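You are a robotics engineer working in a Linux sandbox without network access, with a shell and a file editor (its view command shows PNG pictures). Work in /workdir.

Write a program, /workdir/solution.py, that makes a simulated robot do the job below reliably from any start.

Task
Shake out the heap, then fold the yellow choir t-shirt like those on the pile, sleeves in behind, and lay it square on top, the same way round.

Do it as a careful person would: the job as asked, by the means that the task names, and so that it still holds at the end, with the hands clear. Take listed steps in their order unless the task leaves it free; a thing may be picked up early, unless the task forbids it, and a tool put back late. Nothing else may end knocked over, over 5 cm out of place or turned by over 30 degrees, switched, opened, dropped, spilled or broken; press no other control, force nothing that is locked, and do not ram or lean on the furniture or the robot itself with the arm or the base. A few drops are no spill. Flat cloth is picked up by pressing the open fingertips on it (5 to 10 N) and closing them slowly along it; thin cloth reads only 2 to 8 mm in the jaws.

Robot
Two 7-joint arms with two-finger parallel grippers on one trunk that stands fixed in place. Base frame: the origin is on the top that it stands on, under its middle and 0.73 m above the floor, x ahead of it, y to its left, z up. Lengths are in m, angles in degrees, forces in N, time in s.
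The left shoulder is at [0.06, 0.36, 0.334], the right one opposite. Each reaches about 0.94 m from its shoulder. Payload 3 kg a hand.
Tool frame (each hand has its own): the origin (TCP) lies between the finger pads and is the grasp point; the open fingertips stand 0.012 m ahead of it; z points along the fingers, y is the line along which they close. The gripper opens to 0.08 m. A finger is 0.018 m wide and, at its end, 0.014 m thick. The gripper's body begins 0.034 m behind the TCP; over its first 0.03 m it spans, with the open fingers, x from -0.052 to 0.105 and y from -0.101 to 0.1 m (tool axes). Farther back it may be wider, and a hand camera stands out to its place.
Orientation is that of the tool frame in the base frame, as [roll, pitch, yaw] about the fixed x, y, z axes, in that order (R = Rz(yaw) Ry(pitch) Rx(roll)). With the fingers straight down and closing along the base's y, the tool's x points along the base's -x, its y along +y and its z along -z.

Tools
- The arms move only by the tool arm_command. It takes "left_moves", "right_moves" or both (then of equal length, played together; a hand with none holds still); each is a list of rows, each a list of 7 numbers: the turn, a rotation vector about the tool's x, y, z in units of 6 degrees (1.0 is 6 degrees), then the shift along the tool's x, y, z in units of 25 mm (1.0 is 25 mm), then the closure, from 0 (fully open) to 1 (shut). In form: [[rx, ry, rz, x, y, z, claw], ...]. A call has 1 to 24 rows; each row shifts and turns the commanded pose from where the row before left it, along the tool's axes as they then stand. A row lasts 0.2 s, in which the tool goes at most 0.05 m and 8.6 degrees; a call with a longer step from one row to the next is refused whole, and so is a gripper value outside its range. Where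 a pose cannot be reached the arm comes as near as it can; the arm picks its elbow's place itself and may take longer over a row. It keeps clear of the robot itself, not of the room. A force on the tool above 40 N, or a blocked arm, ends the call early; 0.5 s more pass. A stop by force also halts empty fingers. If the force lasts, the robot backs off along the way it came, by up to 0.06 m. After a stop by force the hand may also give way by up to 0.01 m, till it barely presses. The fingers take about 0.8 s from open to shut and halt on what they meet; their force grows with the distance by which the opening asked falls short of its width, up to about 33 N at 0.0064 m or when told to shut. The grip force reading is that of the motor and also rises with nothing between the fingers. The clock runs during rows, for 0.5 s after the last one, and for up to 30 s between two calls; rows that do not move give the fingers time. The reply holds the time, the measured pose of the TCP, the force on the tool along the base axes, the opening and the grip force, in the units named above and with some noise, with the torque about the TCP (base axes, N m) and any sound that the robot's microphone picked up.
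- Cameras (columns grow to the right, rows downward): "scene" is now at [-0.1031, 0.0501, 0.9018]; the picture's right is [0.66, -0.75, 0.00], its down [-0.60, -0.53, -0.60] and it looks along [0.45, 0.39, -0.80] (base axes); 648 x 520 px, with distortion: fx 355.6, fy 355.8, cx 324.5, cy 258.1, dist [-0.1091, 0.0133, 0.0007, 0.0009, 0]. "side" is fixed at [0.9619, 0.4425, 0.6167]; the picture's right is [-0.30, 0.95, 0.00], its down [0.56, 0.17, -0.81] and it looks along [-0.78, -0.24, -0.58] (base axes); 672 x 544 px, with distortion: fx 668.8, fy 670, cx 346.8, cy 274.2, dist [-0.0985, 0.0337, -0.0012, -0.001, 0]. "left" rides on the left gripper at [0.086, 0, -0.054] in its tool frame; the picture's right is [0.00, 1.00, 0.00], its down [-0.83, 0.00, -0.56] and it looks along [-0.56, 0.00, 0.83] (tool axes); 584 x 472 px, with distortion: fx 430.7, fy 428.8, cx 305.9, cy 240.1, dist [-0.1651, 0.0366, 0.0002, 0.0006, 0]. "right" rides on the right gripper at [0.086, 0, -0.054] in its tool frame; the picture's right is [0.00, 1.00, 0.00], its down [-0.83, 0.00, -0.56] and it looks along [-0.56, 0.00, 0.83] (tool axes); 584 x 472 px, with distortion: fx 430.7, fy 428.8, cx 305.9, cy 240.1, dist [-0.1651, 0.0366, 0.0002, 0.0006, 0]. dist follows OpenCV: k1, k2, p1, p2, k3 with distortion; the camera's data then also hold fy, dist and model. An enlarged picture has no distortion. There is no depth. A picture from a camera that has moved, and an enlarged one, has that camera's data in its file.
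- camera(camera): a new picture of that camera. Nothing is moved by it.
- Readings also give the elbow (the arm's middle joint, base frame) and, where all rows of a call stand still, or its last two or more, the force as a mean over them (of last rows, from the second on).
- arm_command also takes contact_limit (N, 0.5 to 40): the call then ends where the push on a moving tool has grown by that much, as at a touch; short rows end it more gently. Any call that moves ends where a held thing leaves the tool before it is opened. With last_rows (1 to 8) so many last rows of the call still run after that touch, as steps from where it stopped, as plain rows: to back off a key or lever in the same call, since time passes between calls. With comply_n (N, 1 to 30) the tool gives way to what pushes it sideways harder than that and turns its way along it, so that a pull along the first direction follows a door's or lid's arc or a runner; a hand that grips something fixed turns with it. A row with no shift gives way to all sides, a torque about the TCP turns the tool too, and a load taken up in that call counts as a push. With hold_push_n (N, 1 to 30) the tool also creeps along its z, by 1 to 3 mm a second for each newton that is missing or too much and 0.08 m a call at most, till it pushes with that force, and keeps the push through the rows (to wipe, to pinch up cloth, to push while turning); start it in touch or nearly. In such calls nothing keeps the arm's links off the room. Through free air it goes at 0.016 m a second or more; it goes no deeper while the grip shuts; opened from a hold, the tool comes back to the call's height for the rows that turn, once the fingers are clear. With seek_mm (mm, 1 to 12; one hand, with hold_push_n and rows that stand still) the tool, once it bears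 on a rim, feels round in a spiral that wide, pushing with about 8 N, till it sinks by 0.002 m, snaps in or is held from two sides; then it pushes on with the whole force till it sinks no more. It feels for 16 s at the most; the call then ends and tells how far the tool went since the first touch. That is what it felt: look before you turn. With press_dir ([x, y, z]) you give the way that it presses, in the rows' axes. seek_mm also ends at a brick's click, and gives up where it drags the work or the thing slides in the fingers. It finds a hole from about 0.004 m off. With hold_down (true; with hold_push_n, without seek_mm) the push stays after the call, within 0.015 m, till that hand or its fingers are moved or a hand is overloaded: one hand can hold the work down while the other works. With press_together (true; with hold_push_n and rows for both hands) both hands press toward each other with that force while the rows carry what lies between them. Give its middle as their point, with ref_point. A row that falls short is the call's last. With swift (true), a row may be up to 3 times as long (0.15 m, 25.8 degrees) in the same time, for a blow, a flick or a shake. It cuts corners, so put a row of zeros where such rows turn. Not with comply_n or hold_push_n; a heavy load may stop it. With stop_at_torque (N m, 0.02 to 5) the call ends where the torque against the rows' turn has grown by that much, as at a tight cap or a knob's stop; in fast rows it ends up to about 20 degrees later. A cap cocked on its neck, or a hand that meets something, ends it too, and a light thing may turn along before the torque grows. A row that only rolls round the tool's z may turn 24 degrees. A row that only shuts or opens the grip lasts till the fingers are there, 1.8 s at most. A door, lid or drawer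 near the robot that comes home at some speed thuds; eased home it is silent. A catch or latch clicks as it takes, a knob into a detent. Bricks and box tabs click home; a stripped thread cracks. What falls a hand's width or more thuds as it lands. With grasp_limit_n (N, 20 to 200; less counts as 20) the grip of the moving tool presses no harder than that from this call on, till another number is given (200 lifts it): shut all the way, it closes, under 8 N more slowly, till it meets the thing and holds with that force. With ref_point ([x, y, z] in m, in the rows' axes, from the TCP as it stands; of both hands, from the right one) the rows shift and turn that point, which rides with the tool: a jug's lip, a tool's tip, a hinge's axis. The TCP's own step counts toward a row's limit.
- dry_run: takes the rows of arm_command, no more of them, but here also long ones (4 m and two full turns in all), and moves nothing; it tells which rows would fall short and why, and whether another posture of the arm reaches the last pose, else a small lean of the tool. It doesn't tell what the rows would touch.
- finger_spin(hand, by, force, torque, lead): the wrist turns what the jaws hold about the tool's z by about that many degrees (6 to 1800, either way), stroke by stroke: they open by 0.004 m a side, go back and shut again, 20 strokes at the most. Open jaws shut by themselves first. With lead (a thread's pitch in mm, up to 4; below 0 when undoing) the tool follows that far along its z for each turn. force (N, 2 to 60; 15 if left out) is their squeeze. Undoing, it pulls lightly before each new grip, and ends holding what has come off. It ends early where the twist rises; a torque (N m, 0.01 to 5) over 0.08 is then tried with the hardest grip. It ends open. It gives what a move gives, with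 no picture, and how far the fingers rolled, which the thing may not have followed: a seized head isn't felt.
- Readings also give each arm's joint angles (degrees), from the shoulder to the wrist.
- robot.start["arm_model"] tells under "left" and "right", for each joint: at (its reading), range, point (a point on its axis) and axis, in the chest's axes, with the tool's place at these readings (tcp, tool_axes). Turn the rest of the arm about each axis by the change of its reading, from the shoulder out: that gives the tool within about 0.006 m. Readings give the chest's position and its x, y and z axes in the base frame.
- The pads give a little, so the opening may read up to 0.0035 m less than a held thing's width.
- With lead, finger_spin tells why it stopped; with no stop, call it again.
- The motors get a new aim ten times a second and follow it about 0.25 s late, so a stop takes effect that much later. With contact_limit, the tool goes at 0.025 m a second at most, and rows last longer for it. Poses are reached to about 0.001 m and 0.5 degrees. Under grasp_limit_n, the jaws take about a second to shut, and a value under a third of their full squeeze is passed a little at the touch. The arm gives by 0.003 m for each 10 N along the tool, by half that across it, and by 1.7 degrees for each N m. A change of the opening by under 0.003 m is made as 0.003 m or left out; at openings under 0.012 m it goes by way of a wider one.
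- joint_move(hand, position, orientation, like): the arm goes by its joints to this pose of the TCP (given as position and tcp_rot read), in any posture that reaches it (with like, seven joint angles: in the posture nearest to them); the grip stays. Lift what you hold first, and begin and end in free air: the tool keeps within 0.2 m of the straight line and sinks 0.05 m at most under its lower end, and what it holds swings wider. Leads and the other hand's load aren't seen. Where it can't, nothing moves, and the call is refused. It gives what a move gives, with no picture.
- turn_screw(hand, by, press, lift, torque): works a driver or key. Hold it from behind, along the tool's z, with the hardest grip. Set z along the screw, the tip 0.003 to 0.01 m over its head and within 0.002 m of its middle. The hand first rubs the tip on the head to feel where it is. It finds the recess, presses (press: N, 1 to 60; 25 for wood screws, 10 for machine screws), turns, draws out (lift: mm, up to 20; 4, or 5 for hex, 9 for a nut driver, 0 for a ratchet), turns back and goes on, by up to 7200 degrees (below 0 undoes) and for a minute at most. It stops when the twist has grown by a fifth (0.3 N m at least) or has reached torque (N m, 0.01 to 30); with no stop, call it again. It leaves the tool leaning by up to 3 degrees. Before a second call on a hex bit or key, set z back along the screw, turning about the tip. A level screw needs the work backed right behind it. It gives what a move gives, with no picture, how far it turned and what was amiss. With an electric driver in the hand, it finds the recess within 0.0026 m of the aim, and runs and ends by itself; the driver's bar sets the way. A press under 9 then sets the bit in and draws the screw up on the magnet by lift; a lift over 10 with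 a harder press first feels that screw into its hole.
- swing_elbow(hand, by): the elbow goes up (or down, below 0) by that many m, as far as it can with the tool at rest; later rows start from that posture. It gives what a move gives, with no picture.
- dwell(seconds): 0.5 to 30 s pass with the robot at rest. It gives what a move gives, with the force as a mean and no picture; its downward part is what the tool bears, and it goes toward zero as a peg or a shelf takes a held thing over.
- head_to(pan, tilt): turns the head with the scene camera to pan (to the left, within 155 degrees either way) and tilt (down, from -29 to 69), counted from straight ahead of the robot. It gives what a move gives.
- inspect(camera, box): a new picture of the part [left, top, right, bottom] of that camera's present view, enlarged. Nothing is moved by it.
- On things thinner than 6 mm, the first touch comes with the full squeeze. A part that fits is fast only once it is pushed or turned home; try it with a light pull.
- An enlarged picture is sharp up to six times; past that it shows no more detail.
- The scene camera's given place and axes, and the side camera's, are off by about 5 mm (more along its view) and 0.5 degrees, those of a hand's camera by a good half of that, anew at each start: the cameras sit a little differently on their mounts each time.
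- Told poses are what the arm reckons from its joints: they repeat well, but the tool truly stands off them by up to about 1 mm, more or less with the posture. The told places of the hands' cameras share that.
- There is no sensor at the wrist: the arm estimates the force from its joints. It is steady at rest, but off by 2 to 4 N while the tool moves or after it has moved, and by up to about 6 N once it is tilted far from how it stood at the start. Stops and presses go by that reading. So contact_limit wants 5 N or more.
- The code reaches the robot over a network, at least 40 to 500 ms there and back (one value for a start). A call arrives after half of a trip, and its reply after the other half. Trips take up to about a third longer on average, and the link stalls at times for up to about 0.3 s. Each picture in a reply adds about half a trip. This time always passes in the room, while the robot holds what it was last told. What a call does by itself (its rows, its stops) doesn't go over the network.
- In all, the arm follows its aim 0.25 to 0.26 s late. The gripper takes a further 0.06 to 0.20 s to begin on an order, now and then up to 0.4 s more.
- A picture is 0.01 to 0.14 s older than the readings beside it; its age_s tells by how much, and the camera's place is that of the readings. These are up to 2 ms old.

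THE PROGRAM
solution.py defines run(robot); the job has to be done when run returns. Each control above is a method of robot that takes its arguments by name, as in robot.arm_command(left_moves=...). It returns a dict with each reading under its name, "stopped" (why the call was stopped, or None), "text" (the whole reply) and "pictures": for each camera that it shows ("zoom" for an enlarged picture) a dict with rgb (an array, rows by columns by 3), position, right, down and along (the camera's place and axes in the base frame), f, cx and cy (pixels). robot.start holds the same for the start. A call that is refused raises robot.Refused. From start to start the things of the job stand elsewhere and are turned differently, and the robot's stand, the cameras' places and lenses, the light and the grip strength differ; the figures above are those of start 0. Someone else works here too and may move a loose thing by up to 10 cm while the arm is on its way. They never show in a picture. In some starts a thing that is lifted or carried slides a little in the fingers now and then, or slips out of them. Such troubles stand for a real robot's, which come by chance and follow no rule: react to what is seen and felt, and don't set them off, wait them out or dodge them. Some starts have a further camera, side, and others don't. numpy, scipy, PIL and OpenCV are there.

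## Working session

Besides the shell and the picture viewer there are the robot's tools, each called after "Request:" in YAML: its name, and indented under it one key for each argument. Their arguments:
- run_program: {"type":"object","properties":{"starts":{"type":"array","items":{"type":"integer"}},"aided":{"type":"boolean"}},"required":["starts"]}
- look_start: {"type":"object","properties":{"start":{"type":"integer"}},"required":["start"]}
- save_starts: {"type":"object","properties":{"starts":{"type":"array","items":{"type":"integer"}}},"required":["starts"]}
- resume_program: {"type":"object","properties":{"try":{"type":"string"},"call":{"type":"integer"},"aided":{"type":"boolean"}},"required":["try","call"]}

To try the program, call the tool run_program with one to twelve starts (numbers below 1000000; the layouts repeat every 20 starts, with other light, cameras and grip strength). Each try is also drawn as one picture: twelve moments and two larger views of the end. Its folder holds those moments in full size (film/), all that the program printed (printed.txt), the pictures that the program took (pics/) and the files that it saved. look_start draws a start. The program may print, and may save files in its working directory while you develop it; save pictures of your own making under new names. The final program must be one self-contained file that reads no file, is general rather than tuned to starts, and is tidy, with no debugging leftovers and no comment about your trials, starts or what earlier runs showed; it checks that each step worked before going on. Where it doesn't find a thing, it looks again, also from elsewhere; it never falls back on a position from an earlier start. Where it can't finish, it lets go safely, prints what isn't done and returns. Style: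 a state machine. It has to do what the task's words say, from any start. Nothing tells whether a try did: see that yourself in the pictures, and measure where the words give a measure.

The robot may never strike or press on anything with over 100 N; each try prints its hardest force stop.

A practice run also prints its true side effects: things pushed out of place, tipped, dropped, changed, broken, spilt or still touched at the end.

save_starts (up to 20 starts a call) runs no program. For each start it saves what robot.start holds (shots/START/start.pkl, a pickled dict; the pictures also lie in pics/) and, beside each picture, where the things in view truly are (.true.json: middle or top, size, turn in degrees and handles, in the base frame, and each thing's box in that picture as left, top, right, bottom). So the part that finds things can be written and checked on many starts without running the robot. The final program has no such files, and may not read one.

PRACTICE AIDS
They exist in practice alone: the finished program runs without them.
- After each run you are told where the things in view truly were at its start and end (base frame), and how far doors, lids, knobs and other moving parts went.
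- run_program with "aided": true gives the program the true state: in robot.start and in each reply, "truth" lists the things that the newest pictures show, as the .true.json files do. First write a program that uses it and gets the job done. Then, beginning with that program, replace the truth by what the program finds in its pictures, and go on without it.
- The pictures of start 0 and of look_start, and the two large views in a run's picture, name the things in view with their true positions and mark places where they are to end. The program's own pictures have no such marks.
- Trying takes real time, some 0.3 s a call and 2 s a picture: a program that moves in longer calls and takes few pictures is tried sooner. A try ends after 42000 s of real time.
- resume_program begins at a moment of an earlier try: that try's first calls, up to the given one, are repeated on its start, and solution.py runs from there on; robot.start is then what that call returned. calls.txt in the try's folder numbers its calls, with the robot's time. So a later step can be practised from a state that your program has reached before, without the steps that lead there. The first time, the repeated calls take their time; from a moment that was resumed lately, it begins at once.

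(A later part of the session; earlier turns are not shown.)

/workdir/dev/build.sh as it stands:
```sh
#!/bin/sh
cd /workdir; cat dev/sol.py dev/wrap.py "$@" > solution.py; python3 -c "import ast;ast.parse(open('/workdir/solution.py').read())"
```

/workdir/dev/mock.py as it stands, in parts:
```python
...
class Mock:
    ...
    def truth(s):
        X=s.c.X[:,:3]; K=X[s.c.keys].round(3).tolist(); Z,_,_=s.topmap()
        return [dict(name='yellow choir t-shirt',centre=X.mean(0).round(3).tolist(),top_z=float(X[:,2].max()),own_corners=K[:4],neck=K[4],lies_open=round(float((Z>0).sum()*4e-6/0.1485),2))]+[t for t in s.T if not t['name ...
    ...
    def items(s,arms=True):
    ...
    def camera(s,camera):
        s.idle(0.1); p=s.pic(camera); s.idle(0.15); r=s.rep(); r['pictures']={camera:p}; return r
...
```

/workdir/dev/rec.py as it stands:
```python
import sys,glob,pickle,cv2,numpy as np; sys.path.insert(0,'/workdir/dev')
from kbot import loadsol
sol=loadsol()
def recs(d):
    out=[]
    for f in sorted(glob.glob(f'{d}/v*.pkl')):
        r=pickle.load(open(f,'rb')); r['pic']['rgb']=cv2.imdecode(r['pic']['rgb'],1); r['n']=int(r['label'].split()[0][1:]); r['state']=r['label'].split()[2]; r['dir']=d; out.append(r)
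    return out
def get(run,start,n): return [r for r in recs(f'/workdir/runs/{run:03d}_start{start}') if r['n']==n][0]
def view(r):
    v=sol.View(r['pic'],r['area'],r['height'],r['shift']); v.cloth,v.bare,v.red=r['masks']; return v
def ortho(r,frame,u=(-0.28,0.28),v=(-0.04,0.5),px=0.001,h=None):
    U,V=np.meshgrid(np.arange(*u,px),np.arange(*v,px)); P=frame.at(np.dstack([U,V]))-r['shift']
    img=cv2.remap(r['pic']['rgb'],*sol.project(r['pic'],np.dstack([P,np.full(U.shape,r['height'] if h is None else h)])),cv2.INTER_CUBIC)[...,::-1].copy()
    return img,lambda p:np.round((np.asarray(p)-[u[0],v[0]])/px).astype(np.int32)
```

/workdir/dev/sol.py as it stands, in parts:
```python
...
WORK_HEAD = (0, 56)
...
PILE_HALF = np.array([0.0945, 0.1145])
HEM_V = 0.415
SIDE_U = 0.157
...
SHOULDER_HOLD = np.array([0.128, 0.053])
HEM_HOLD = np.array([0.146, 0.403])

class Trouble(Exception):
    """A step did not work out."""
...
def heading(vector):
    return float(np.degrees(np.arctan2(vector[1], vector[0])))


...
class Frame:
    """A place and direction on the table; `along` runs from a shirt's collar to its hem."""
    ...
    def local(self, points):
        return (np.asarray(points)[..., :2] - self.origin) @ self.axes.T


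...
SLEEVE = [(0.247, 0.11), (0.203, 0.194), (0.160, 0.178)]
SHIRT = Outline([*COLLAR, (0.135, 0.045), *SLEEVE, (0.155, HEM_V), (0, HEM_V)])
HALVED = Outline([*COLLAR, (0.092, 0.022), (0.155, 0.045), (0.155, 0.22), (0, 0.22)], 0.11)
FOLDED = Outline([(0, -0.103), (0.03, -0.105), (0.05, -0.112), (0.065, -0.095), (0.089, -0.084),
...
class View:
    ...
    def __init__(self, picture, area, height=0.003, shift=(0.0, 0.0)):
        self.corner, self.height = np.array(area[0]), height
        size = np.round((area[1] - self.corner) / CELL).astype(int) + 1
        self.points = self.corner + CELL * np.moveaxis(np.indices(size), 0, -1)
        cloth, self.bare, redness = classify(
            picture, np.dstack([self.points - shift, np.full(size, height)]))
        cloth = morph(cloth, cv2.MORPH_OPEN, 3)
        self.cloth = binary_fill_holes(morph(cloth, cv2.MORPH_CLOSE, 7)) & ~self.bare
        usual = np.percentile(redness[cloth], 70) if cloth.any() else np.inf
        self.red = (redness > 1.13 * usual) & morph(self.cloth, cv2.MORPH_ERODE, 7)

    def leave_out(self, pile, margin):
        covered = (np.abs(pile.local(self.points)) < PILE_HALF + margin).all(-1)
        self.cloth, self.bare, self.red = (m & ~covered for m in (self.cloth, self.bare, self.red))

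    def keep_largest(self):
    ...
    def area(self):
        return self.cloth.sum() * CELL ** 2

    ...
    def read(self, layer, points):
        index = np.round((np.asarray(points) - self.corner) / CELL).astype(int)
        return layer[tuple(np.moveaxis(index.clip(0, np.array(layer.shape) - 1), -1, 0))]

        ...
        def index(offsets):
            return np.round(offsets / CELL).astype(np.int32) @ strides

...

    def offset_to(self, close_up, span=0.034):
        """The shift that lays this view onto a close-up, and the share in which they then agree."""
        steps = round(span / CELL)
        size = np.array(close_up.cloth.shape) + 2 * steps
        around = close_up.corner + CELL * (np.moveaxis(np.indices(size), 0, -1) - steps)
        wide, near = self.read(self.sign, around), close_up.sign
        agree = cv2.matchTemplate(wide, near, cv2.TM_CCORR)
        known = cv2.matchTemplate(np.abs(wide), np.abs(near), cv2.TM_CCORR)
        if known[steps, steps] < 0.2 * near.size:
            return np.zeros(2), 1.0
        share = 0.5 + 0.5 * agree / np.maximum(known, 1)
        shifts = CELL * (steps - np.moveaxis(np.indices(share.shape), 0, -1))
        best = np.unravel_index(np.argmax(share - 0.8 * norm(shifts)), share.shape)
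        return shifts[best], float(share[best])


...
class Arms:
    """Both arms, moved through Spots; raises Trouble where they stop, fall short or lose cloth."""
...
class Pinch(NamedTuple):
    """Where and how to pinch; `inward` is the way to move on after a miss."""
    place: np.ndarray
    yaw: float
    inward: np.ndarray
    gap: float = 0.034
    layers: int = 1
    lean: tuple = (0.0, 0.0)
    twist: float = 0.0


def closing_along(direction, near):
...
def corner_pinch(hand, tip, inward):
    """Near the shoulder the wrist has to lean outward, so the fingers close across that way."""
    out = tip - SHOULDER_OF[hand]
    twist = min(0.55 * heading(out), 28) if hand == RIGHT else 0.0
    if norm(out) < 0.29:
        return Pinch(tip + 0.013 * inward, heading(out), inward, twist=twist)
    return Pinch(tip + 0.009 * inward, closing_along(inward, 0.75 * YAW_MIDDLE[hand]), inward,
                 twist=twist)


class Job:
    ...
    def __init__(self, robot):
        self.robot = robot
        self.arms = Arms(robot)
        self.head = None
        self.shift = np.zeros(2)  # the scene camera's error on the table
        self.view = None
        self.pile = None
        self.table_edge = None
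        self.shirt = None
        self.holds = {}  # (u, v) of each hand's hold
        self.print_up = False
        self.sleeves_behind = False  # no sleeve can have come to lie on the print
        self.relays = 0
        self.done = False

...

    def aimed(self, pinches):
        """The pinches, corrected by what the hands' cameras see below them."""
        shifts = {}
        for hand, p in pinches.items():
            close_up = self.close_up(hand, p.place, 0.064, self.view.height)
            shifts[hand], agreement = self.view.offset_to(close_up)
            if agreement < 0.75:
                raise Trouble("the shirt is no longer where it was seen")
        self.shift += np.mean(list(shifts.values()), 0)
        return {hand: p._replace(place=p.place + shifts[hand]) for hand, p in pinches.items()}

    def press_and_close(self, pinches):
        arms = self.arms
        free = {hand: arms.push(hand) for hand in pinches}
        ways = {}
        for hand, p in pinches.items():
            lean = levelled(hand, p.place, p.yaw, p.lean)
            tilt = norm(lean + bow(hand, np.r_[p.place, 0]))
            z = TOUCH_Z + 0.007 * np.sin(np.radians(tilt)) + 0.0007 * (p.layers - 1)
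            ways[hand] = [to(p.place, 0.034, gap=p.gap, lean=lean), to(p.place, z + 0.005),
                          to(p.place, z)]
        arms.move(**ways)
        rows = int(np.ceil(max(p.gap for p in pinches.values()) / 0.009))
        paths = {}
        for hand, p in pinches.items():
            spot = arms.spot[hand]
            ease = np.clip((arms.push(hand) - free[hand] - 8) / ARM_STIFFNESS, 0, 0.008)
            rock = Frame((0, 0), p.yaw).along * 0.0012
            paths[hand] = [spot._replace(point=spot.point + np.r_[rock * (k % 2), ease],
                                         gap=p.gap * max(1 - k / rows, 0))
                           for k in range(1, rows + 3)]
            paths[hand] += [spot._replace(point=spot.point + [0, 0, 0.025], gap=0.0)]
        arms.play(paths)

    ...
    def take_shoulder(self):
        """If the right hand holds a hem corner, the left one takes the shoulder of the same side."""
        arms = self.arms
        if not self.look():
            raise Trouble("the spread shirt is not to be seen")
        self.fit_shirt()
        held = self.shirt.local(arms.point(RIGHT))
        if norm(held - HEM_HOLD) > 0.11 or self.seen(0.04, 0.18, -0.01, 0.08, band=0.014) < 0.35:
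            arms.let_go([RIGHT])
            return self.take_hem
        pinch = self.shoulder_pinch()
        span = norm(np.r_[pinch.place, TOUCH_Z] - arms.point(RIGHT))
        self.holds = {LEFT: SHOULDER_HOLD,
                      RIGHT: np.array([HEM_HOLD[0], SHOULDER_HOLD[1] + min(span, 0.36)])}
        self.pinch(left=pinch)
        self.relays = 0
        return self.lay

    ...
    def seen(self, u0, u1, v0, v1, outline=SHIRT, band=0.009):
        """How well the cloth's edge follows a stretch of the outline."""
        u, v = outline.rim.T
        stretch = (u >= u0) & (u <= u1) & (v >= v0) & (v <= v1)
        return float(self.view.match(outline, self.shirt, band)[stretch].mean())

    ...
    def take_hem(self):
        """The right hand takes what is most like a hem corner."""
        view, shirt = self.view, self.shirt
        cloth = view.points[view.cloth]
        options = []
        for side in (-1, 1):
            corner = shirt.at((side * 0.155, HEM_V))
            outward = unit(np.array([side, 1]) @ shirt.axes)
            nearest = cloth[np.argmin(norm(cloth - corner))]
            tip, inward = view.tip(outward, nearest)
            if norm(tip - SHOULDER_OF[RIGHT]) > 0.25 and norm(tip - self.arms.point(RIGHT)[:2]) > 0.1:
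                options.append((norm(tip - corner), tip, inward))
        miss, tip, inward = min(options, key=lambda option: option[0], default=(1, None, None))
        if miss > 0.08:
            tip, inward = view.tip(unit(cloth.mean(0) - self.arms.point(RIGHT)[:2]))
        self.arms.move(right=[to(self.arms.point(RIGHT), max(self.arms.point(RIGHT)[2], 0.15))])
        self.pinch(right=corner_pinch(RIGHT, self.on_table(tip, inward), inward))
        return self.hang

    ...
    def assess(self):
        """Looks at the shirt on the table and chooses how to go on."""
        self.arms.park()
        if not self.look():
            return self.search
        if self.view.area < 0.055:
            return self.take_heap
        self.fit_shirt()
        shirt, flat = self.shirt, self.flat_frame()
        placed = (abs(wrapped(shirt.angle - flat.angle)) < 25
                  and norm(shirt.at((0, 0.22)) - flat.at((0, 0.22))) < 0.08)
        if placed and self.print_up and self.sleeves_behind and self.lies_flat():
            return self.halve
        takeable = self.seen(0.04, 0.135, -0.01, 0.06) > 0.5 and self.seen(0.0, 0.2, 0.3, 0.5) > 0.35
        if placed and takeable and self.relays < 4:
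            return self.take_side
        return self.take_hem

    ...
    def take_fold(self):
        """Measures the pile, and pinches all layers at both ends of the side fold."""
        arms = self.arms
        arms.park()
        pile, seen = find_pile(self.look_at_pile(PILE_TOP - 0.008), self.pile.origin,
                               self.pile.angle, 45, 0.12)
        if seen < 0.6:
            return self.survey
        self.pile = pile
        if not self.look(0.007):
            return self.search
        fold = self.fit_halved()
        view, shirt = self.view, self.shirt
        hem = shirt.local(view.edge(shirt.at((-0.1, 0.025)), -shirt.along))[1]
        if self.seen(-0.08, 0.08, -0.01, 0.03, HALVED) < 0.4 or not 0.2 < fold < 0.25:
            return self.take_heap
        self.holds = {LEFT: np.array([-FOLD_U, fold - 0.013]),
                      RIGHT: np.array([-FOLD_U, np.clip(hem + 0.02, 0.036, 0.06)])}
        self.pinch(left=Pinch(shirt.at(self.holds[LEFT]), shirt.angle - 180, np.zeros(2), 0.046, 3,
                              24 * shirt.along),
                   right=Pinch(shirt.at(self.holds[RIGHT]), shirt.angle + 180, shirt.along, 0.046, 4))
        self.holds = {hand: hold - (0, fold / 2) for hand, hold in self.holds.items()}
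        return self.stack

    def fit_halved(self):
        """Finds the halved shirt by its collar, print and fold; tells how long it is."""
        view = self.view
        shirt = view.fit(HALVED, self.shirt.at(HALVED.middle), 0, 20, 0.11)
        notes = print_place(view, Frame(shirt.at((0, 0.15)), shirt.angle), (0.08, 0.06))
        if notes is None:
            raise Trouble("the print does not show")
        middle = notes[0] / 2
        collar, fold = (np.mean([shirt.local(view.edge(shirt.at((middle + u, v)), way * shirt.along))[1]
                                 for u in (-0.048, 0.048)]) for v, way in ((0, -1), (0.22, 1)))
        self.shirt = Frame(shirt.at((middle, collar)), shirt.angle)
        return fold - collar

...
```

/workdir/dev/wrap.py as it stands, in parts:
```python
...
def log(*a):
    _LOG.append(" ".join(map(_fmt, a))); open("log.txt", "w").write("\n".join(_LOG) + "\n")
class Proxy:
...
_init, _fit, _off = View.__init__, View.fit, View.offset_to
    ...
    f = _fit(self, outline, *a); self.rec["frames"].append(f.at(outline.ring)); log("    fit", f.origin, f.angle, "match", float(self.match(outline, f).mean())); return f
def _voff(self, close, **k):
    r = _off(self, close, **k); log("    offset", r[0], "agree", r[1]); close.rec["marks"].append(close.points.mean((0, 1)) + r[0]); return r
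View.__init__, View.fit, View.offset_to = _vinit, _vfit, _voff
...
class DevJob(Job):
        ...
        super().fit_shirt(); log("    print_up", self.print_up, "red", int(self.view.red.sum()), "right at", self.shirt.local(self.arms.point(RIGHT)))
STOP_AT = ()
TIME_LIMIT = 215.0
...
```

View /workdir/dev/v.png

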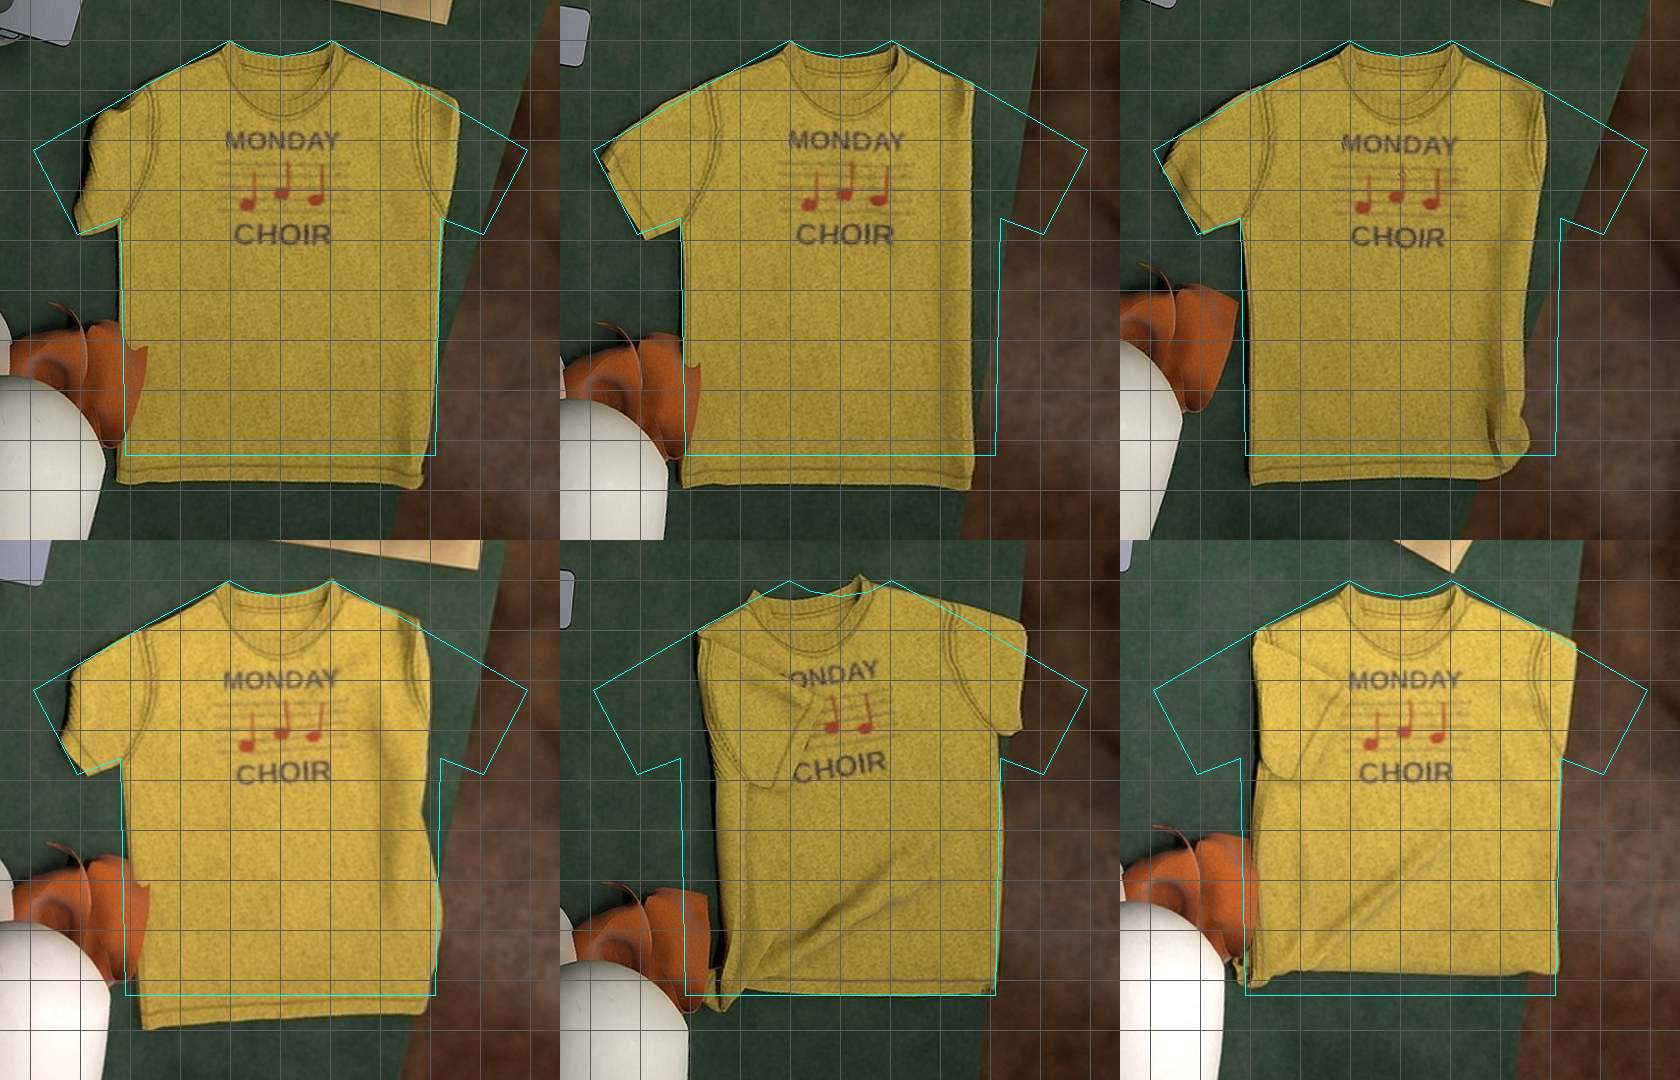

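```bash
cd /workdir; sed -n '/== take_shoulder after #36/,/== take_hem/p' runs/013_start0/log.txt | cut -c1-215 | sed -E 's/ r=[0-9]+//; s/ e-?[0-9.]+,-?[0-9.]+//g'; grep -h "length" runs/013_start*/log.txt | cut -c1-130; cat runs/013_start0/calls.txt | sed -n 58,68p
```

```text
== take_shoulder after #36 t=68.8 holding=['right']
    look True area 0.093 edge 0.54 shift [-0.002, -0.002] truth [[0.359, -0.454, 0.057], [0.471, -0.21, 0.006], [0.204, -0.004, 0.019], [0.564, -0.274, -0.037]] neck [0.447, -0.063, 0.002] open 0.65
    fit [0.459, -0.054] -126.0 match 0.378
    print_up False red 0 right at [0.155, 0.383]
    seen (0.04, 0.18, -0.01, 0.08) 1.0
    pinch left [0.522, -0.16] yaw -126.0
  #38 t=72.0 a | l6 [0.524, -0.159, 0.109] F[0.0, -0.6, -0.4] g35.4 q3=5
    offset [0.004, -0.014] agree 0.986
  #40 t=74.5 a | l4 [0.528, -0.173, 0.014] F[1.9, -0.7, 4.6] g32.7 q3=5
  #41 t=76.6 a | l7 [0.527, -0.172, 0.036] F[0.7, -0.6, -0.9] g4.6 q3=5
== lay after #41 t=76.6 holding=['left', 'right']
  #42 t=79.5 a | l7 [0.392, -0.011, 0.439] F[0.6, -0.1, 0.2] g4.3 q3=4 | r7 [0.445, -0.347, 0.458] F[-0.3, 0.5, -0.4] g2.7 q3=-6
  #43 t=81.8 a | l4 [0.392, -0.011, 0.439] F[2.3, 1.1, -0.6] g4.3 q3=2 | r4 [0.446, -0.346, 0.457] F[-0.6, 0.1, 0.5] g2.7 q3=-6
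  #44 t=87.3 a | l24 [0.236, -0.042, 0.038] F[1.8, -1.5, -0.3] g4.6 q3=-1 | r24 [0.288, -0.38, 0.04] F[1.2, 3.4, 0.3] g2.7 q3=-6
  #45 t=88.4 a | l2 [0.236, -0.042, 0.038] F[2.0, -0.9, 0.9] g35.4 q3=-1 | r2 [0.288, -0.38, 0.04] F[0.6, 2.7, -0.1] g34.6 q3=-6
== assess after #45 t=88.4 holding=[]
  #46 t=89.7 a | l2 [0.236, -0.043, 0.169] F[2.4, -1.4, 0.6] g35.4 q3=0 | r2 [0.288, -0.38, 0.17] F[0.2, 2.4, -0.3] g34.6 q3=-8
  #47 t=92.1 j | l0 [0.44, 0.27, 0.28] F[0.6, -0.8, -1.4] g35.4 q3=-12
  #48 t=93.6 j | r0 [0.42, -0.551, 0.25] F[-0.6, 1.7, 1.9] g34.6 q3=-21
    look True area 0.118 edge 0.542 shift [0.002, -0.016] truth [[0.254, -0.385, 0.004], [0.543, -0.349, 0.01], [0.559, 0.001, -0.035], [0.339, -0.07, 0.012]] neck [0.329, 0.023, 0.002] open 0.8
    fit [0.363, 0.029] -85.0 match 0.448
    print_up True red 154 right at [0.006, 0.582]
    seen (0.04, 0.135, -0.01, 0.06) 0.636
    seen (0.0, 0.2, 0.3, 0.5) 1.0
== take_side after #49 t=93.6 holding=[]
  #50 t=95.8 j | r0 [0.525, -0.356, 0.11] F[-0.4, -0.3, -1.0] g34.6 q3=-1
    pinch left [0.502, 0.004] yaw -85.0
    pinch right [0.524, -0.356] yaw 95.0
  #51 t=98.1 a | l4 [0.503, 0.004, 0.11] F[1.5, 0.2, 0.3] g35.4 q3=2 | r4 [0.523, -0.357, 0.11] F[0.0, -0.8, -0.3] g34.6 q3=-0
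    offset [0.004, 0.012] agree 0.997
    offset [0.002, 0.018] agree 1.0
  #54 t=100.9 a | l4 [0.507, 0.016, 0.014] F[1.1, -1.2, 4.9] g32.7 q3=0 | r4 [0.526, -0.338, 0.015] F[-1.5, 1.2, 7.2] g31.9 q3=0
  #55 t=103.5 a | l7 [0.507, 0.016, 0.039] F[1.4, -0.2, -1.6] g3.0 q3=1 | r7 [0.526, -0.338, 0.038] F[-0.8, 0.2, -0.3] g3.2 q3=1
== lay after #55 t=103.5 holding=['left', 'right']
  #56 t=106.2 a | l6 [0.399, 0.008, 0.449] F[0.8, -1.6, 0.0] g3.0 q3=6 | r6 [0.463, -0.349, 0.439] F[0.2, 2.3, -0.3] g3.2 q3=0
  #57 t=107.8 a | l4 [0.399, 0.008, 0.448] F[0.3, 1.0, 0.4] g3.0 q3=4 | r4 [0.463, -0.349, 0.439] F[0.6, 0.7, -0.6] g3.2 q3=-1
  #58 t=113.1 a | l23 [0.466, 0.022, 0.029] F[-0.6, -1.0, 1.5] g3.0 q3=5 | r23 [0.53, -0.332, 0.028] F[-0.3, 0.7, 2.6] g3.0 q3=-3
  #59 t=114.2 a | l2 [0.466, 0.021, 0.028] F[0.1, -1.3, 0.8] g35.1 q3=5 | r2 [0.529, -0.332, 0.028] F[0.1, 0.9, 1.8] g35.1 q3=-3
== assess after #59 t=114.2 holding=[]
  #60 t=115.3 a | l2 [0.466, 0.022, 0.171] F[0.4, 1.1, 1.0] g35.1 q3=9 | r2 [0.528, -0.333, 0.17] F[0.2, 0.5, -0.6] g35.1 q3=-5
  #61 t=117.3 j | l0 [0.44, 0.27, 0.28] F[2.2, -0.5, 1.0] g35.1 q3=-11
  #62 t=118.9 j | r0 [0.42, -0.55, 0.25] F[0.7, 2.7, 0.4] g35.1 q3=-20
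    look True area 0.138 edge 0.546 shift [0.005, -0.001] truth [[0.261, -0.428, 0.01], [0.542, -0.339, 0.011], [0.427, -0.006, 0.001], [0.163, -0.128, 0.004]] neck [0.301, 0.025, 0.002] open 0.91
    fit [0.302, 0.039] -73.5 match 0.491
    print_up True red 233 right at [-0.054, 0.599]
    seen (-0.1, 0.1, -0.01, 0.06) 1.0
    seen (-0.1, 0.1, 0.4, 0.5) 0.0
    seen (0.04, 0.135, -0.01, 0.06) 1.0
    seen (0.0, 0.2, 0.3, 0.5) 0.357
== take_side after #63 t=118.9 holding=[]
  #64 t=121.2 j | r0 [0.528, -0.348, 0.11] F[0.0, -0.1, -0.3] g35.1 q3=0
    pinch left [0.441, 0.028] yaw -73.5
    pinch right [0.528, -0.348] yaw 106.5
  #65 t=122.7 a | l4 [0.439, 0.028, 0.11] F[-0.1, -0.4, 0.3] g35.1 q3=5 | r4 [0.528, -0.349, 0.111] F[-0.5, 0.0, 0.5] g35.1 q3=0
    offset [-0.012, -0.002] agree 0.992
    offset [0.0, 0.004] agree 0.988
  #68 t=125.7 a | l4 [0.428, 0.027, 0.014] F[0.4, -0.3, 6.0] g34.0 q3=2 | r4 [0.529, -0.344, 0.016] F[-1.8, -0.1, 7.1] g34.0 q3=1
  #69 t=128.3 a | l7 [0.428, 0.027, 0.037] F[1.8, 0.5, 0.6] g3.8 q3=2 | r7 [0.528, -0.344, 0.038] F[1.5, 1.0, -0.7] g3.5 q3=1
== lay after #69 t=128.3 holding=['left', 'right']
  #70 t=130.4 a | l6 [0.397, -0.006, 0.44] F[-0.2, -1.0, -0.3] g3.8 q3=8 | r6 [0.456, -0.388, 0.419] F[-0.8, 0.9, -0.8] g3.5 q3=-1
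  #71 t=132.0 a | l4 [0.397, -0.006, 0.442] F[0.0, 0.5, -0.6] g3.8 q3=9 | r4 [0.456, -0.388, 0.419] F[0.3, 2.2, -1.2] g3.5 q3=-2
  #72 t=137.1 a | l21 [0.464, 0.009, 0.027] F[0.6, -0.3, 0.1] g3.8 q3=8 | r21 [0.522, -0.373, 0.028] F[-0.1, 0.1, -0.2] g3.2 q3=-5
  #73 t=138.2 a | l2 [0.464, 0.009, 0.027] F[0.1, -1.6, 0.0] g34.8 q3=7 | r2 [0.522, -0.373, 0.028] F[-1.1, 1.4, -1.0] g35.4 q3=-5
== assess after #73 t=138.2 holding=[]
  #74 t=139.3 a | l2 [0.465, 0.009, 0.169] F[1.8, -0.2, -0.4] g34.8 q3=13 | r2 [0.522, -0.374, 0.17] F[-0.4, -1.8, -2.2] g35.4 q3=-10
  #75 t=141.4 j | l0 [0.44, 0.27, 0.28] F[1.3, 1.3, 0.5] g34.8 q3=-12
  #76 t=143.1 j | r0 [0.42, -0.55, 0.25] F[0.6, 0.4, 1.2] g35.4 q3=-22
    look True area 0.129 edge 0.54 shift [-0.001, 0.0] truth [[0.256, -0.424, 0.015], [0.521, -0.367, 0.002], [0.38, -0.052, 0.004], [0.131, -0.106, 0.009]] neck [0.35, 0.022, 0.002] open 0.85
    fit [0.346, 0.04] -81.0 match 0.415
    print_up True red 247 right at [-0.019, 0.594]
    seen (-0.1, 0.1, -0.01, 0.06) 1.0
    seen (-0.1, 0.1, 0.4, 0.5) 0.0
    seen (0.04, 0.135, -0.01, 0.06) 1.0
    seen (0.0, 0.2, 0.3, 0.5) 0.0
== take_hem after #77 t=143.1 holding=[]
    length 0.35 [[0.414, 0.001, 0.246], [0.378, -0.036, 0.306], [0.421, -0.096, 0.403], [0.357, -0.035, 0.403]]
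    length 0.47 [[0.41, -0.049, 0.586], [0.366, -0.1, 0.325], [0.44, 0.036, 0.094], [0.368, -0.075, 0.259]]
    length 0.5 [[0.468, -0.04, 0.36], [0.413, -0.05, 0.586], [0.401, -0.002, 0.255], [0.34, -0.081, 0.136]]
    length 0.346 [[0.41, 0.01, 0.26], [0.38, -0.031, 0.312], [0.415, -0.09, 0.406], [0.36, 0.004, 0.42]]
    length 0.5 [[0.407, -0.045, 0.584], [0.368, -0.049, 0.311], [0.403, -0.089, 0.091], [0.421, -0.118, 0.278]]
    length 0.5 [[0.414, -0.134, 0.322], [0.411, -0.063, 0.605], [0.439, -0.047, 0.267], [0.465, -0.064, 0.105]]
    length 0.5 [[0.396, -0.018, 0.378], [0.449, -0.057, 0.592], [0.443, -0.096, 0.29], [0.337, -0.016, 0.184]]
    length 0.5 [[0.405, -0.129, 0.251], [0.353, -0.006, 0.091], [0.456, -0.052, 0.124], [0.414, -0.043, 0.595]]
    length 0.36 [[0.372, -0.032, 0.438], [0.399, -0.02, 0.501], [0.423, -0.125, 0.46], [0.344, -0.033, 0.351]]
    length 0.5 [[0.397, -0.046, 0.234], [0.46, -0.054, 0.118], [0.38, -0.005, 0.203], [0.416, -0.087, 0.527]]
    length 0.472 [[0.344, -0.079, 0.324], [0.408, -0.055, 0.597], [0.386, -0.1, 0.264], [0.459, -0.044, 0.104]]
    length 0.5 [[0.421, -0.085, 0.343], [0.427, -0.032, 0.579], [0.451, -0.009, 0.289], [0.401, -0.091, 0.153]]
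    length 0.252 [[0.448, -0.059, 0.433], [0.417, -0.064, 0.501], [0.407, 0.016, 0.427], [0.448, -0.114, 0.361]]
    length 0.5 [[0.449, -0.082, 0.087], [0.408, -0.007, 0.247], [0.409, -0.045, 0.582], [0.396, -0.008, 0.116]]
    length 0.5 [[0.422, -0.037, 0.584], [0.432, 0.006, 0.336], [0.373, -0.103, 0.096], [0.371, -0.022, 0.221]]
    length 0.5 [[0.382, -0.032, 0.243], [0.482, -0.069, 0.086], [0.378, -0.021, 0.102], [0.411, -0.04, 0.593]]
    length 0.5 [[0.453, -0.06, 0.305], [0.409, -0.043, 0.595], [0.408, -0.002, 0.242], [0.328, -0.068, 0.083]]
    length 0.474 [[0.413, -0.105, 0.238], [0.434, -0.073, 0.29], [0.418, -0.004, 0.404], [0.462, -0.11, 0.405]]
    length 0.486 [[0.38, -0.039, 0.395], [0.391, -0.029, 0.528], [0.43, 0.048, 0.234], [0.445, -0.147, 0.172]]
    length 0.5 [[0.412, -0.035, 0.172], [0.399, -0.079, 0.134], [0.411, 0.039, 0.292], [0.424, -0.001, 0.428]]
    length 0.5 [[0.413, -0.05, 0.588], [0.516, -0.069, 0.322], [0.423, -0.045, 0.087], [0.41, -0.045, 0.26]]
    length 0.252 [[0.46, -0.041, 0.43], [0.424, -0.053, 0.485], [0.391, 0.01, 0.411], [0.443, -0.117, 0.36]]
    length 0.5 [[0.47, -0.084, 0.07], [0.413, -0.019, 0.227], [0.409, -0.048, 0.586], [0.384, -0.015, 0.101]]
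    length 0.478 [[0.409, -0.085, 0.586], [0.432, -0.069, 0.277], [0.473, -0.071, 0.099], [0.421, -0.081, 0.291]]
    length 0.438 [[0.467, -0.037, 0.327], [0.408, -0.046, 0.602], [0.344, 0.006, 0.252], [0.41, -0.056, 0.59]]
    length 0.482 [[0.464, -0.067, 0.117], [0.409, -0.105, 0.221], [0.371, -0.041, 0.535], [0.442, -0.097, 0.225]]
    length 0.5 [[0.506, -0.077, 0.267], [0.375, -0.019, 0.094], [0.448, -0.094, 0.131], [0.421, -0.054, 0.587]]
58 113.1 s arm_command
59 114.2 s arm_command
60 115.3 s arm_command
61 117.3 s joint_move
62 118.9 s joint_move
63 119.2 s inspect
64 121.2 s joint_move
65 122.7 s arm_command
66 122.9 s camera
67 123.3 s camera
68 125.7 s arm_command
```

```bash
cd /workdir/dev; cat > offs.py <<'E'
from rec import *
import re
run=int(sys.argv[1]); T=[]
for d in sorted(glob.glob(f'/workdir/runs/{run:03d}_start*')):
    R=recs(d); wide=None; row=[]
    for r in R:
        w=max(np.subtract(r['area'][1],r['area'][0]))
        if w>0.6 and r['state']!='survey': wide=r
        elif w<0.2 and wide:
            a,b=view(wide),view(r); s,ag=a.offset_to(b); row.append(f"{r['state'][5:8] or 'hng'}:{(wide['shift']+s)[0]*1000:.0f},{(wide['shift']+s)[1]*1000:.0f}")
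            c=np.mean(r['area'],0); f=sol.Frame(c,180); im,px=ortho(r,f,(-0.08,0.08),(-0.08,0.08),0.001); im=im[:,::-1].copy() if 0 else im
            for cs,col in ((np.zeros(2),(0,0,255)),(s,(255,255,0))):
                for k in cv2.findContours(a.cloth.astype('u1'),cv2.RETR_LIST,cv2.CHAIN_APPROX_NONE)[0]: cv2.polylines(im,[px(f.local(a.corner+sol.CELL*k[:,0,::-1]+cs))],1,col)
            cv2.circle(im,tuple(px(f.local(c+s)).tolist()),3,(255,0,255),-1); cv2.putText(im,f"{d[-2:]} #{r['n']}",(2,12),0,0.4,(255,255,255)); T.append(im)
    print(d[-8:],*row)
T+=[T[0]*0]*(-len(T)%11); cv2.imwrite('v.png',np.vstack([np.hstack(T[k:k+11]) for k in range(0,len(T),11)]))
E
python3 offs.py 13
```

```text
3_start0 hng:-2,0 sec:-2,-2 sho:2,-16 sid:6,-4 sid:4,2 sid:-7,-3 sid:5,3 hem:-1,0 sec:-1,-2 sho:9,-14 hem:-5,2
3_start1 hng:-2,-6 sec:0,-4 hem:0,-2 sec:-6,-8 sho:4,-12 hem:12,-10 sec:-2,-6 hem:-2,-8 sec:-2,-6
_start10 hng:10,4 sec:14,8 hem:10,2 sec:8,6 sho:26,-14 sid:4,6 sid:30,2 hem:11,8 sec:7,4 sho:5,4
3_start3 hng:4,2 sec:8,2 hem:22,4 sec:10,2 hem:10,2 sec:8,2 hem:12,2 sec:10,2 sho:26,-12 sid:4,2 sid:32,6
3_start5 hng:10,-8 sec:6,-8 hem:6,-2 sec:10,-8 hem:-4,-12 sec:10,-8 sho:28,-34 sid:28,-18 sid:20,-8
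3_start8 hng:2,8 sec:0,2 hem:4,4 sec:-4,-2 hem:-6,8 sec:0,0 hem:4,6 sec:0,0 hem:-6,4 sec:0,0 hem:2,4
```

View /workdir/dev/v.png

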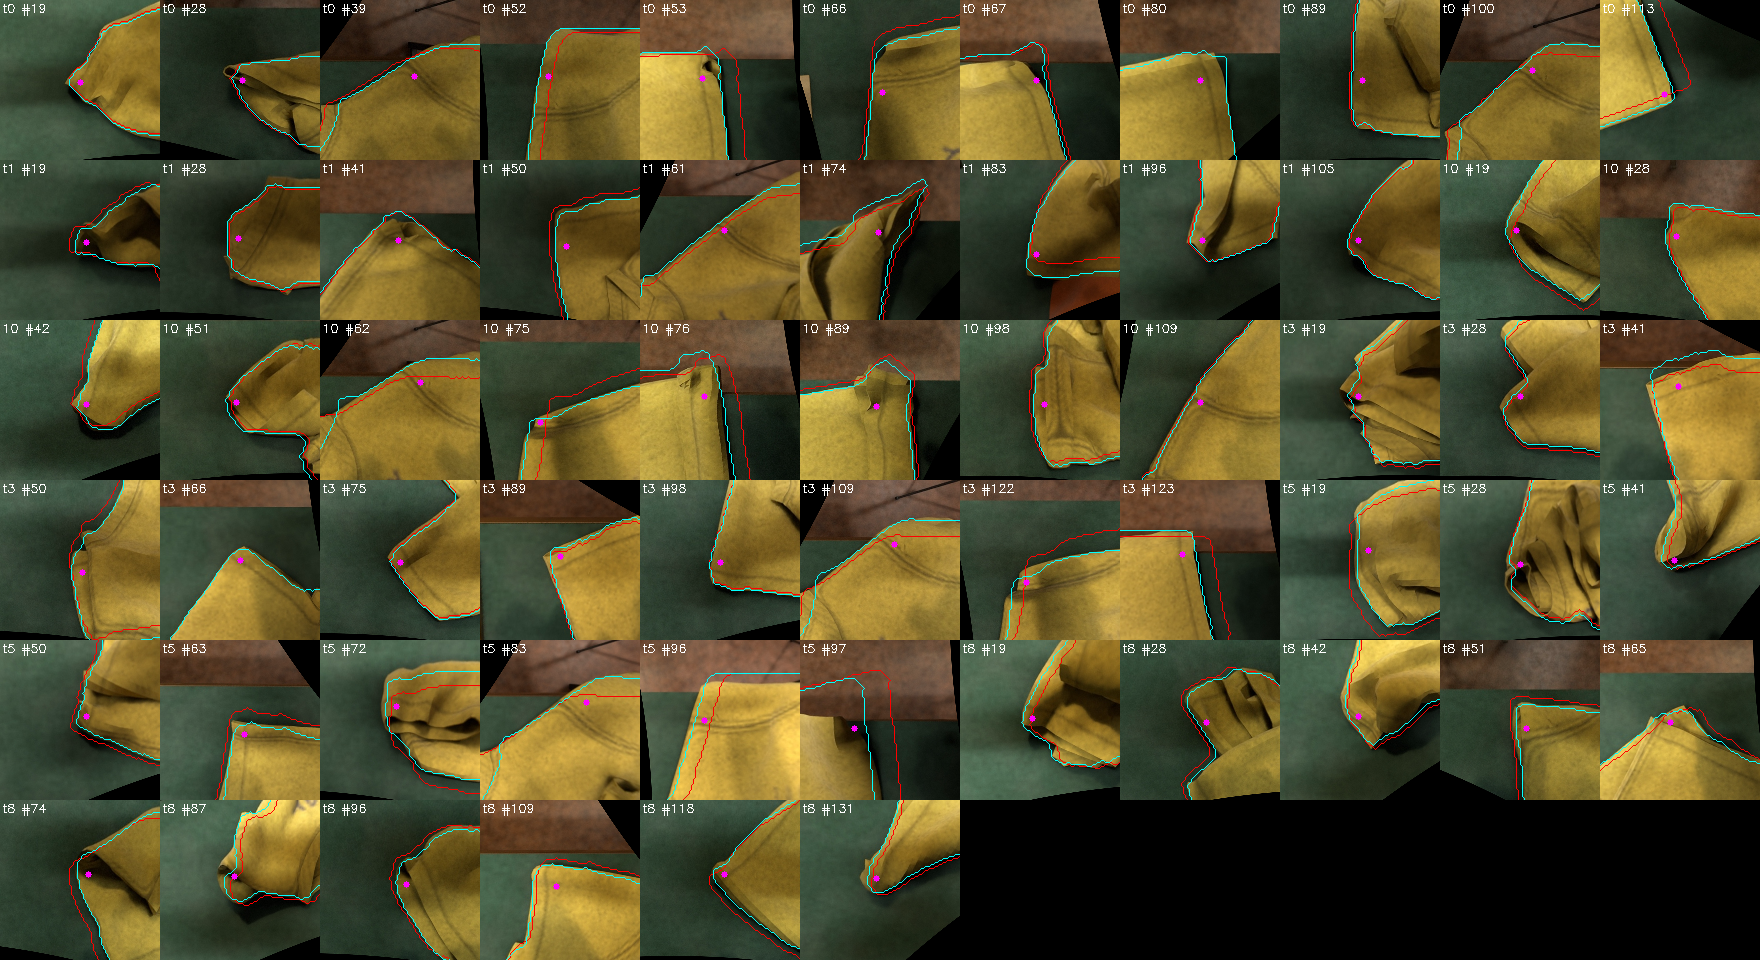

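```bash
cd /workdir/dev; python3 - <<'E'
s=open('sol.py').read()
s=s.replace("HEM_V = 0.415","HEM_V = 0.443\nFOLD_V = 0.232").replace("HEM_HOLD = np.array([0.146, 0.403])","HEM_HOLD = np.array([0.147, 0.431])")
s=s.replace("(0.155, HEM_V), (0, HEM_V)])","(SIDE_U, HEM_V), (0, HEM_V)])")
s=s.replace("(0.155, 0.22), (0, 0.22)], 0.11)","(0.155, FOLD_V), (0, FOLD_V)], 0.11)")
s=s.replace("((0, -1), (0.22, 1))","((0, -1), (FOLD_V, 1))").replace("not 0.2 < fold < 0.25","abs(fold - FOLD_V) > 0.022")
s=s.replace("min(span, 0.36)","min(span, 0.38)").replace("side * 0.155, HEM_V","side * SIDE_U, HEM_V")
s=s.replace("self.seen(0.0, 0.2, 0.3, 0.5) > 0.35","self.seen(0.0, 0.2, 0.3, 0.5, band=0.035) > 0.5")
s=s.replace("        self.shift = np.zeros(2)  # the scene camera's error on the table\n","        self.errors = []  # of the scene camera on the table, as the hands' cameras saw them\n        self.shift = np.zeros(2)\n")
a=s.index("    def aimed(self"); b=s.index("    def press_and_close")
s=s[:a]+'''    def aimed(self, pinches):
        """The pinches, checked by what the hands' cameras see; those at a corner are corrected."""
        aimed = {}
        for hand, p in pinches.items():
            close_up = self.close_up(hand, p.place, 0.064, self.view.height)
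            close_up.forget(close_up.points[..., 0] > self.table_edge - 0.008)
            free = p.corner and p.place[0] < self.table_edge - 0.03
            shift, agreement = self.view.offset_to(close_up, 0.034 if free else 0.004)
            if agreement < 0.75:
                raise Trouble("the shirt is no longer where it was seen")
            if free:
                self.errors.append(self.view.shift + shift)
                self.shift = np.median(self.errors, 0)
            aimed[hand] = p._replace(place=p.place + shift * free)
        return aimed

'''+s[b:]
s=s.replace('''        self.corner, self.height = np.array(area[0]), height
''','''        self.corner, self.height, self.shift = np.array(area[0]), height, shift
''')
s=s.replace('''    def leave_out(self, pile, margin):
        covered = (np.abs(pile.local(self.points)) < PILE_HALF + margin).all(-1)
        self.cloth, self.bare, self.red = (m & ~covered for m in (self.cloth, self.bare, self.red))
''','''    def forget(self, part):
        self.cloth, self.bare, self.red = (m & ~part for m in (self.cloth, self.bare, self.red))

    def leave_out(self, pile, margin):
        self.forget((np.abs(pile.local(self.points)) < PILE_HALF + margin).all(-1))
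''')
s=s.replace("def offset_to(self, close_up, span=0.034):","def offset_to(self, close_up, span):")
s=s.replace("    twist: float = 0.0\n","    twist: float = 0.0\n    corner: bool = False\n")
s=s.replace("heading(out), inward, twist=twist)","heading(out), inward, twist=twist, corner=True)").replace("                 twist=twist)","                 twist=twist, corner=True)")
open('sol.py','w').write(s)
w=open('wrap.py').read()
w=w.replace("def _voff(self, close, **k):\n    r = _off(self, close, **k)","def _voff(self, close, *k):\n    r = _off(self, close, *k)")
w=w.replace('''STOP_AT = ()''','''SNAP_IN, SNAP_ROWS, SNAP_CAMS, _snaps = (), 24, ("side",), [0]
_play = Arms.play
def snap(cams=None):
    for c in cams or SNAP_CAMS:
        try: rgb = _P.camera(camera=c)["pictures"][c]["rgb"]
        except _P.Refused: continue
        cv2.imwrite(f"s{_snaps[0]:03d}_{_P.n}_{_P.state}_{c}.jpg", rgb[..., ::-1]); _snaps[0] += 1
        if _P.truth: log("    truth", _P.truth["own_corners"], _P.truth["neck"])
def _splay(self, paths, **o):
    if _P.state not in SNAP_IN or not self.holding: return _play(self, paths, **o)
    n = len(next(iter(paths.values()))); k = int(np.ceil(n / np.ceil(n / SNAP_ROWS)))
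    for i in range(0, n, k):
        _play(self, {h: p[i:i + k] for h, p in paths.items()}, **o); snap()
Arms.play = _splay
STOP_AT = ()''')
open('wrap.py','w').write(w)
E
cat > res.py <<'E'
import os
def resume(robot, first, pile, shift, limit=90, **attrs):
    global _P, TIME_LIMIT
    TIME_LIMIT = limit
    _P = Proxy(robot); _P.state = "start"
    job = DevJob(_P); job.pile = Frame(pile[:2], pile[2]); job.shift = np.array(shift); job.errors = [job.shift]; job.head = WORK_HEAD; job.table_edge = 0.545
    job.__dict__.update(attrs); job.survey = getattr(job, first); job.run(); log("END done", job.done, "t", _P.t, "real", _time.time() - _T0)
E
cat > extra.py <<'E'
SNAP_IN, SNAP_ROWS, STOP_AT = ("halve", "stack"), 7, ("recover", "take_heap", "take_hem", "take_side", "hang")
def run(robot):
    resume(robot, "assess", (0.306, 0.203, 5.0), (-0.002, -0.001), sleeves_behind=True)
E
./build.sh; python3 keval.py "range(20)"; python3 mrun.py "[(0,1),(5,4)]" "dict(layers='all',limit=100,flat=1)" 2>&1 | tail; grep -n "0.415\|HEM" cloth.py mock.py free.py | head
```

```text
park0     meet    4@3 (8,8) own   99@18 wall    1@18 shelf  209@12 err    0@0  rate    0@0  l3    0@0  r3    0@0  jm 40
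inward    meet  157@5 (6,1) own  101@4  wall   90@0  shelf  207@12 err    0@0  rate   12@5  l3   11@5  r3  -19@5  jm 0
park1     meet  131@5 (8,1) own   95@5  wall   99@0  shelf  209@12 err    0@14 rate   19@5  l3   10@5  r3  -18@5  jm 40
side      meet  178@5 (6,5) own  193@0  wall  148@0  shelf  209@12 err    0@9  rate   15@7  l3   -7@5  r3    0@18 jm 20
outward   meet   59@5 (8,1) own   30@14 wall    7@1  shelf  208@14 err    0@0  rate   17@0  l3   23@1  r3  -26@5  jm 0
park2     meet  171@5 (6,5) own  193@0  wall  133@18 shelf  209@12 err    0@16 rate   13@0  l3    9@1  r3  -17@5  jm 40
halve     meet   15@5 (5,6) own   67@13 wall   69@5  shelf   94@16 err    0@7  rate   30@5  l3  -11@11 r3  -44@6  jm 20
fold      meet    1@5 (5,6) own   99@5  wall   87@0  shelf  183@5  err    0@13 rate   26@5  l3   24@6  r3  -50@6  jm 66
stack     meet  -48@13(5,6) own   65@5  wall   60@13 shelf   47@5  err    0@4  rate   46@5  l3   25@12 r3   68@18 jm 0
park3     meet  -37@13(5,6) own  180@16 wall  133@18 shelf  207@9  err    0@0  rate    0@0  l3    0@0  r3    0@0  jm 80
take_side: there is no corner to take
take_side: there is no corner to take
take_side: there is no corner to take
take_side: there is no corner to take
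take_side: there is no corner to take
take_side: there is no corner to take
take_side: there is no corner to take
take_side: there is no corner to take
Not done: the shirt does not lie folded on the pile.
```

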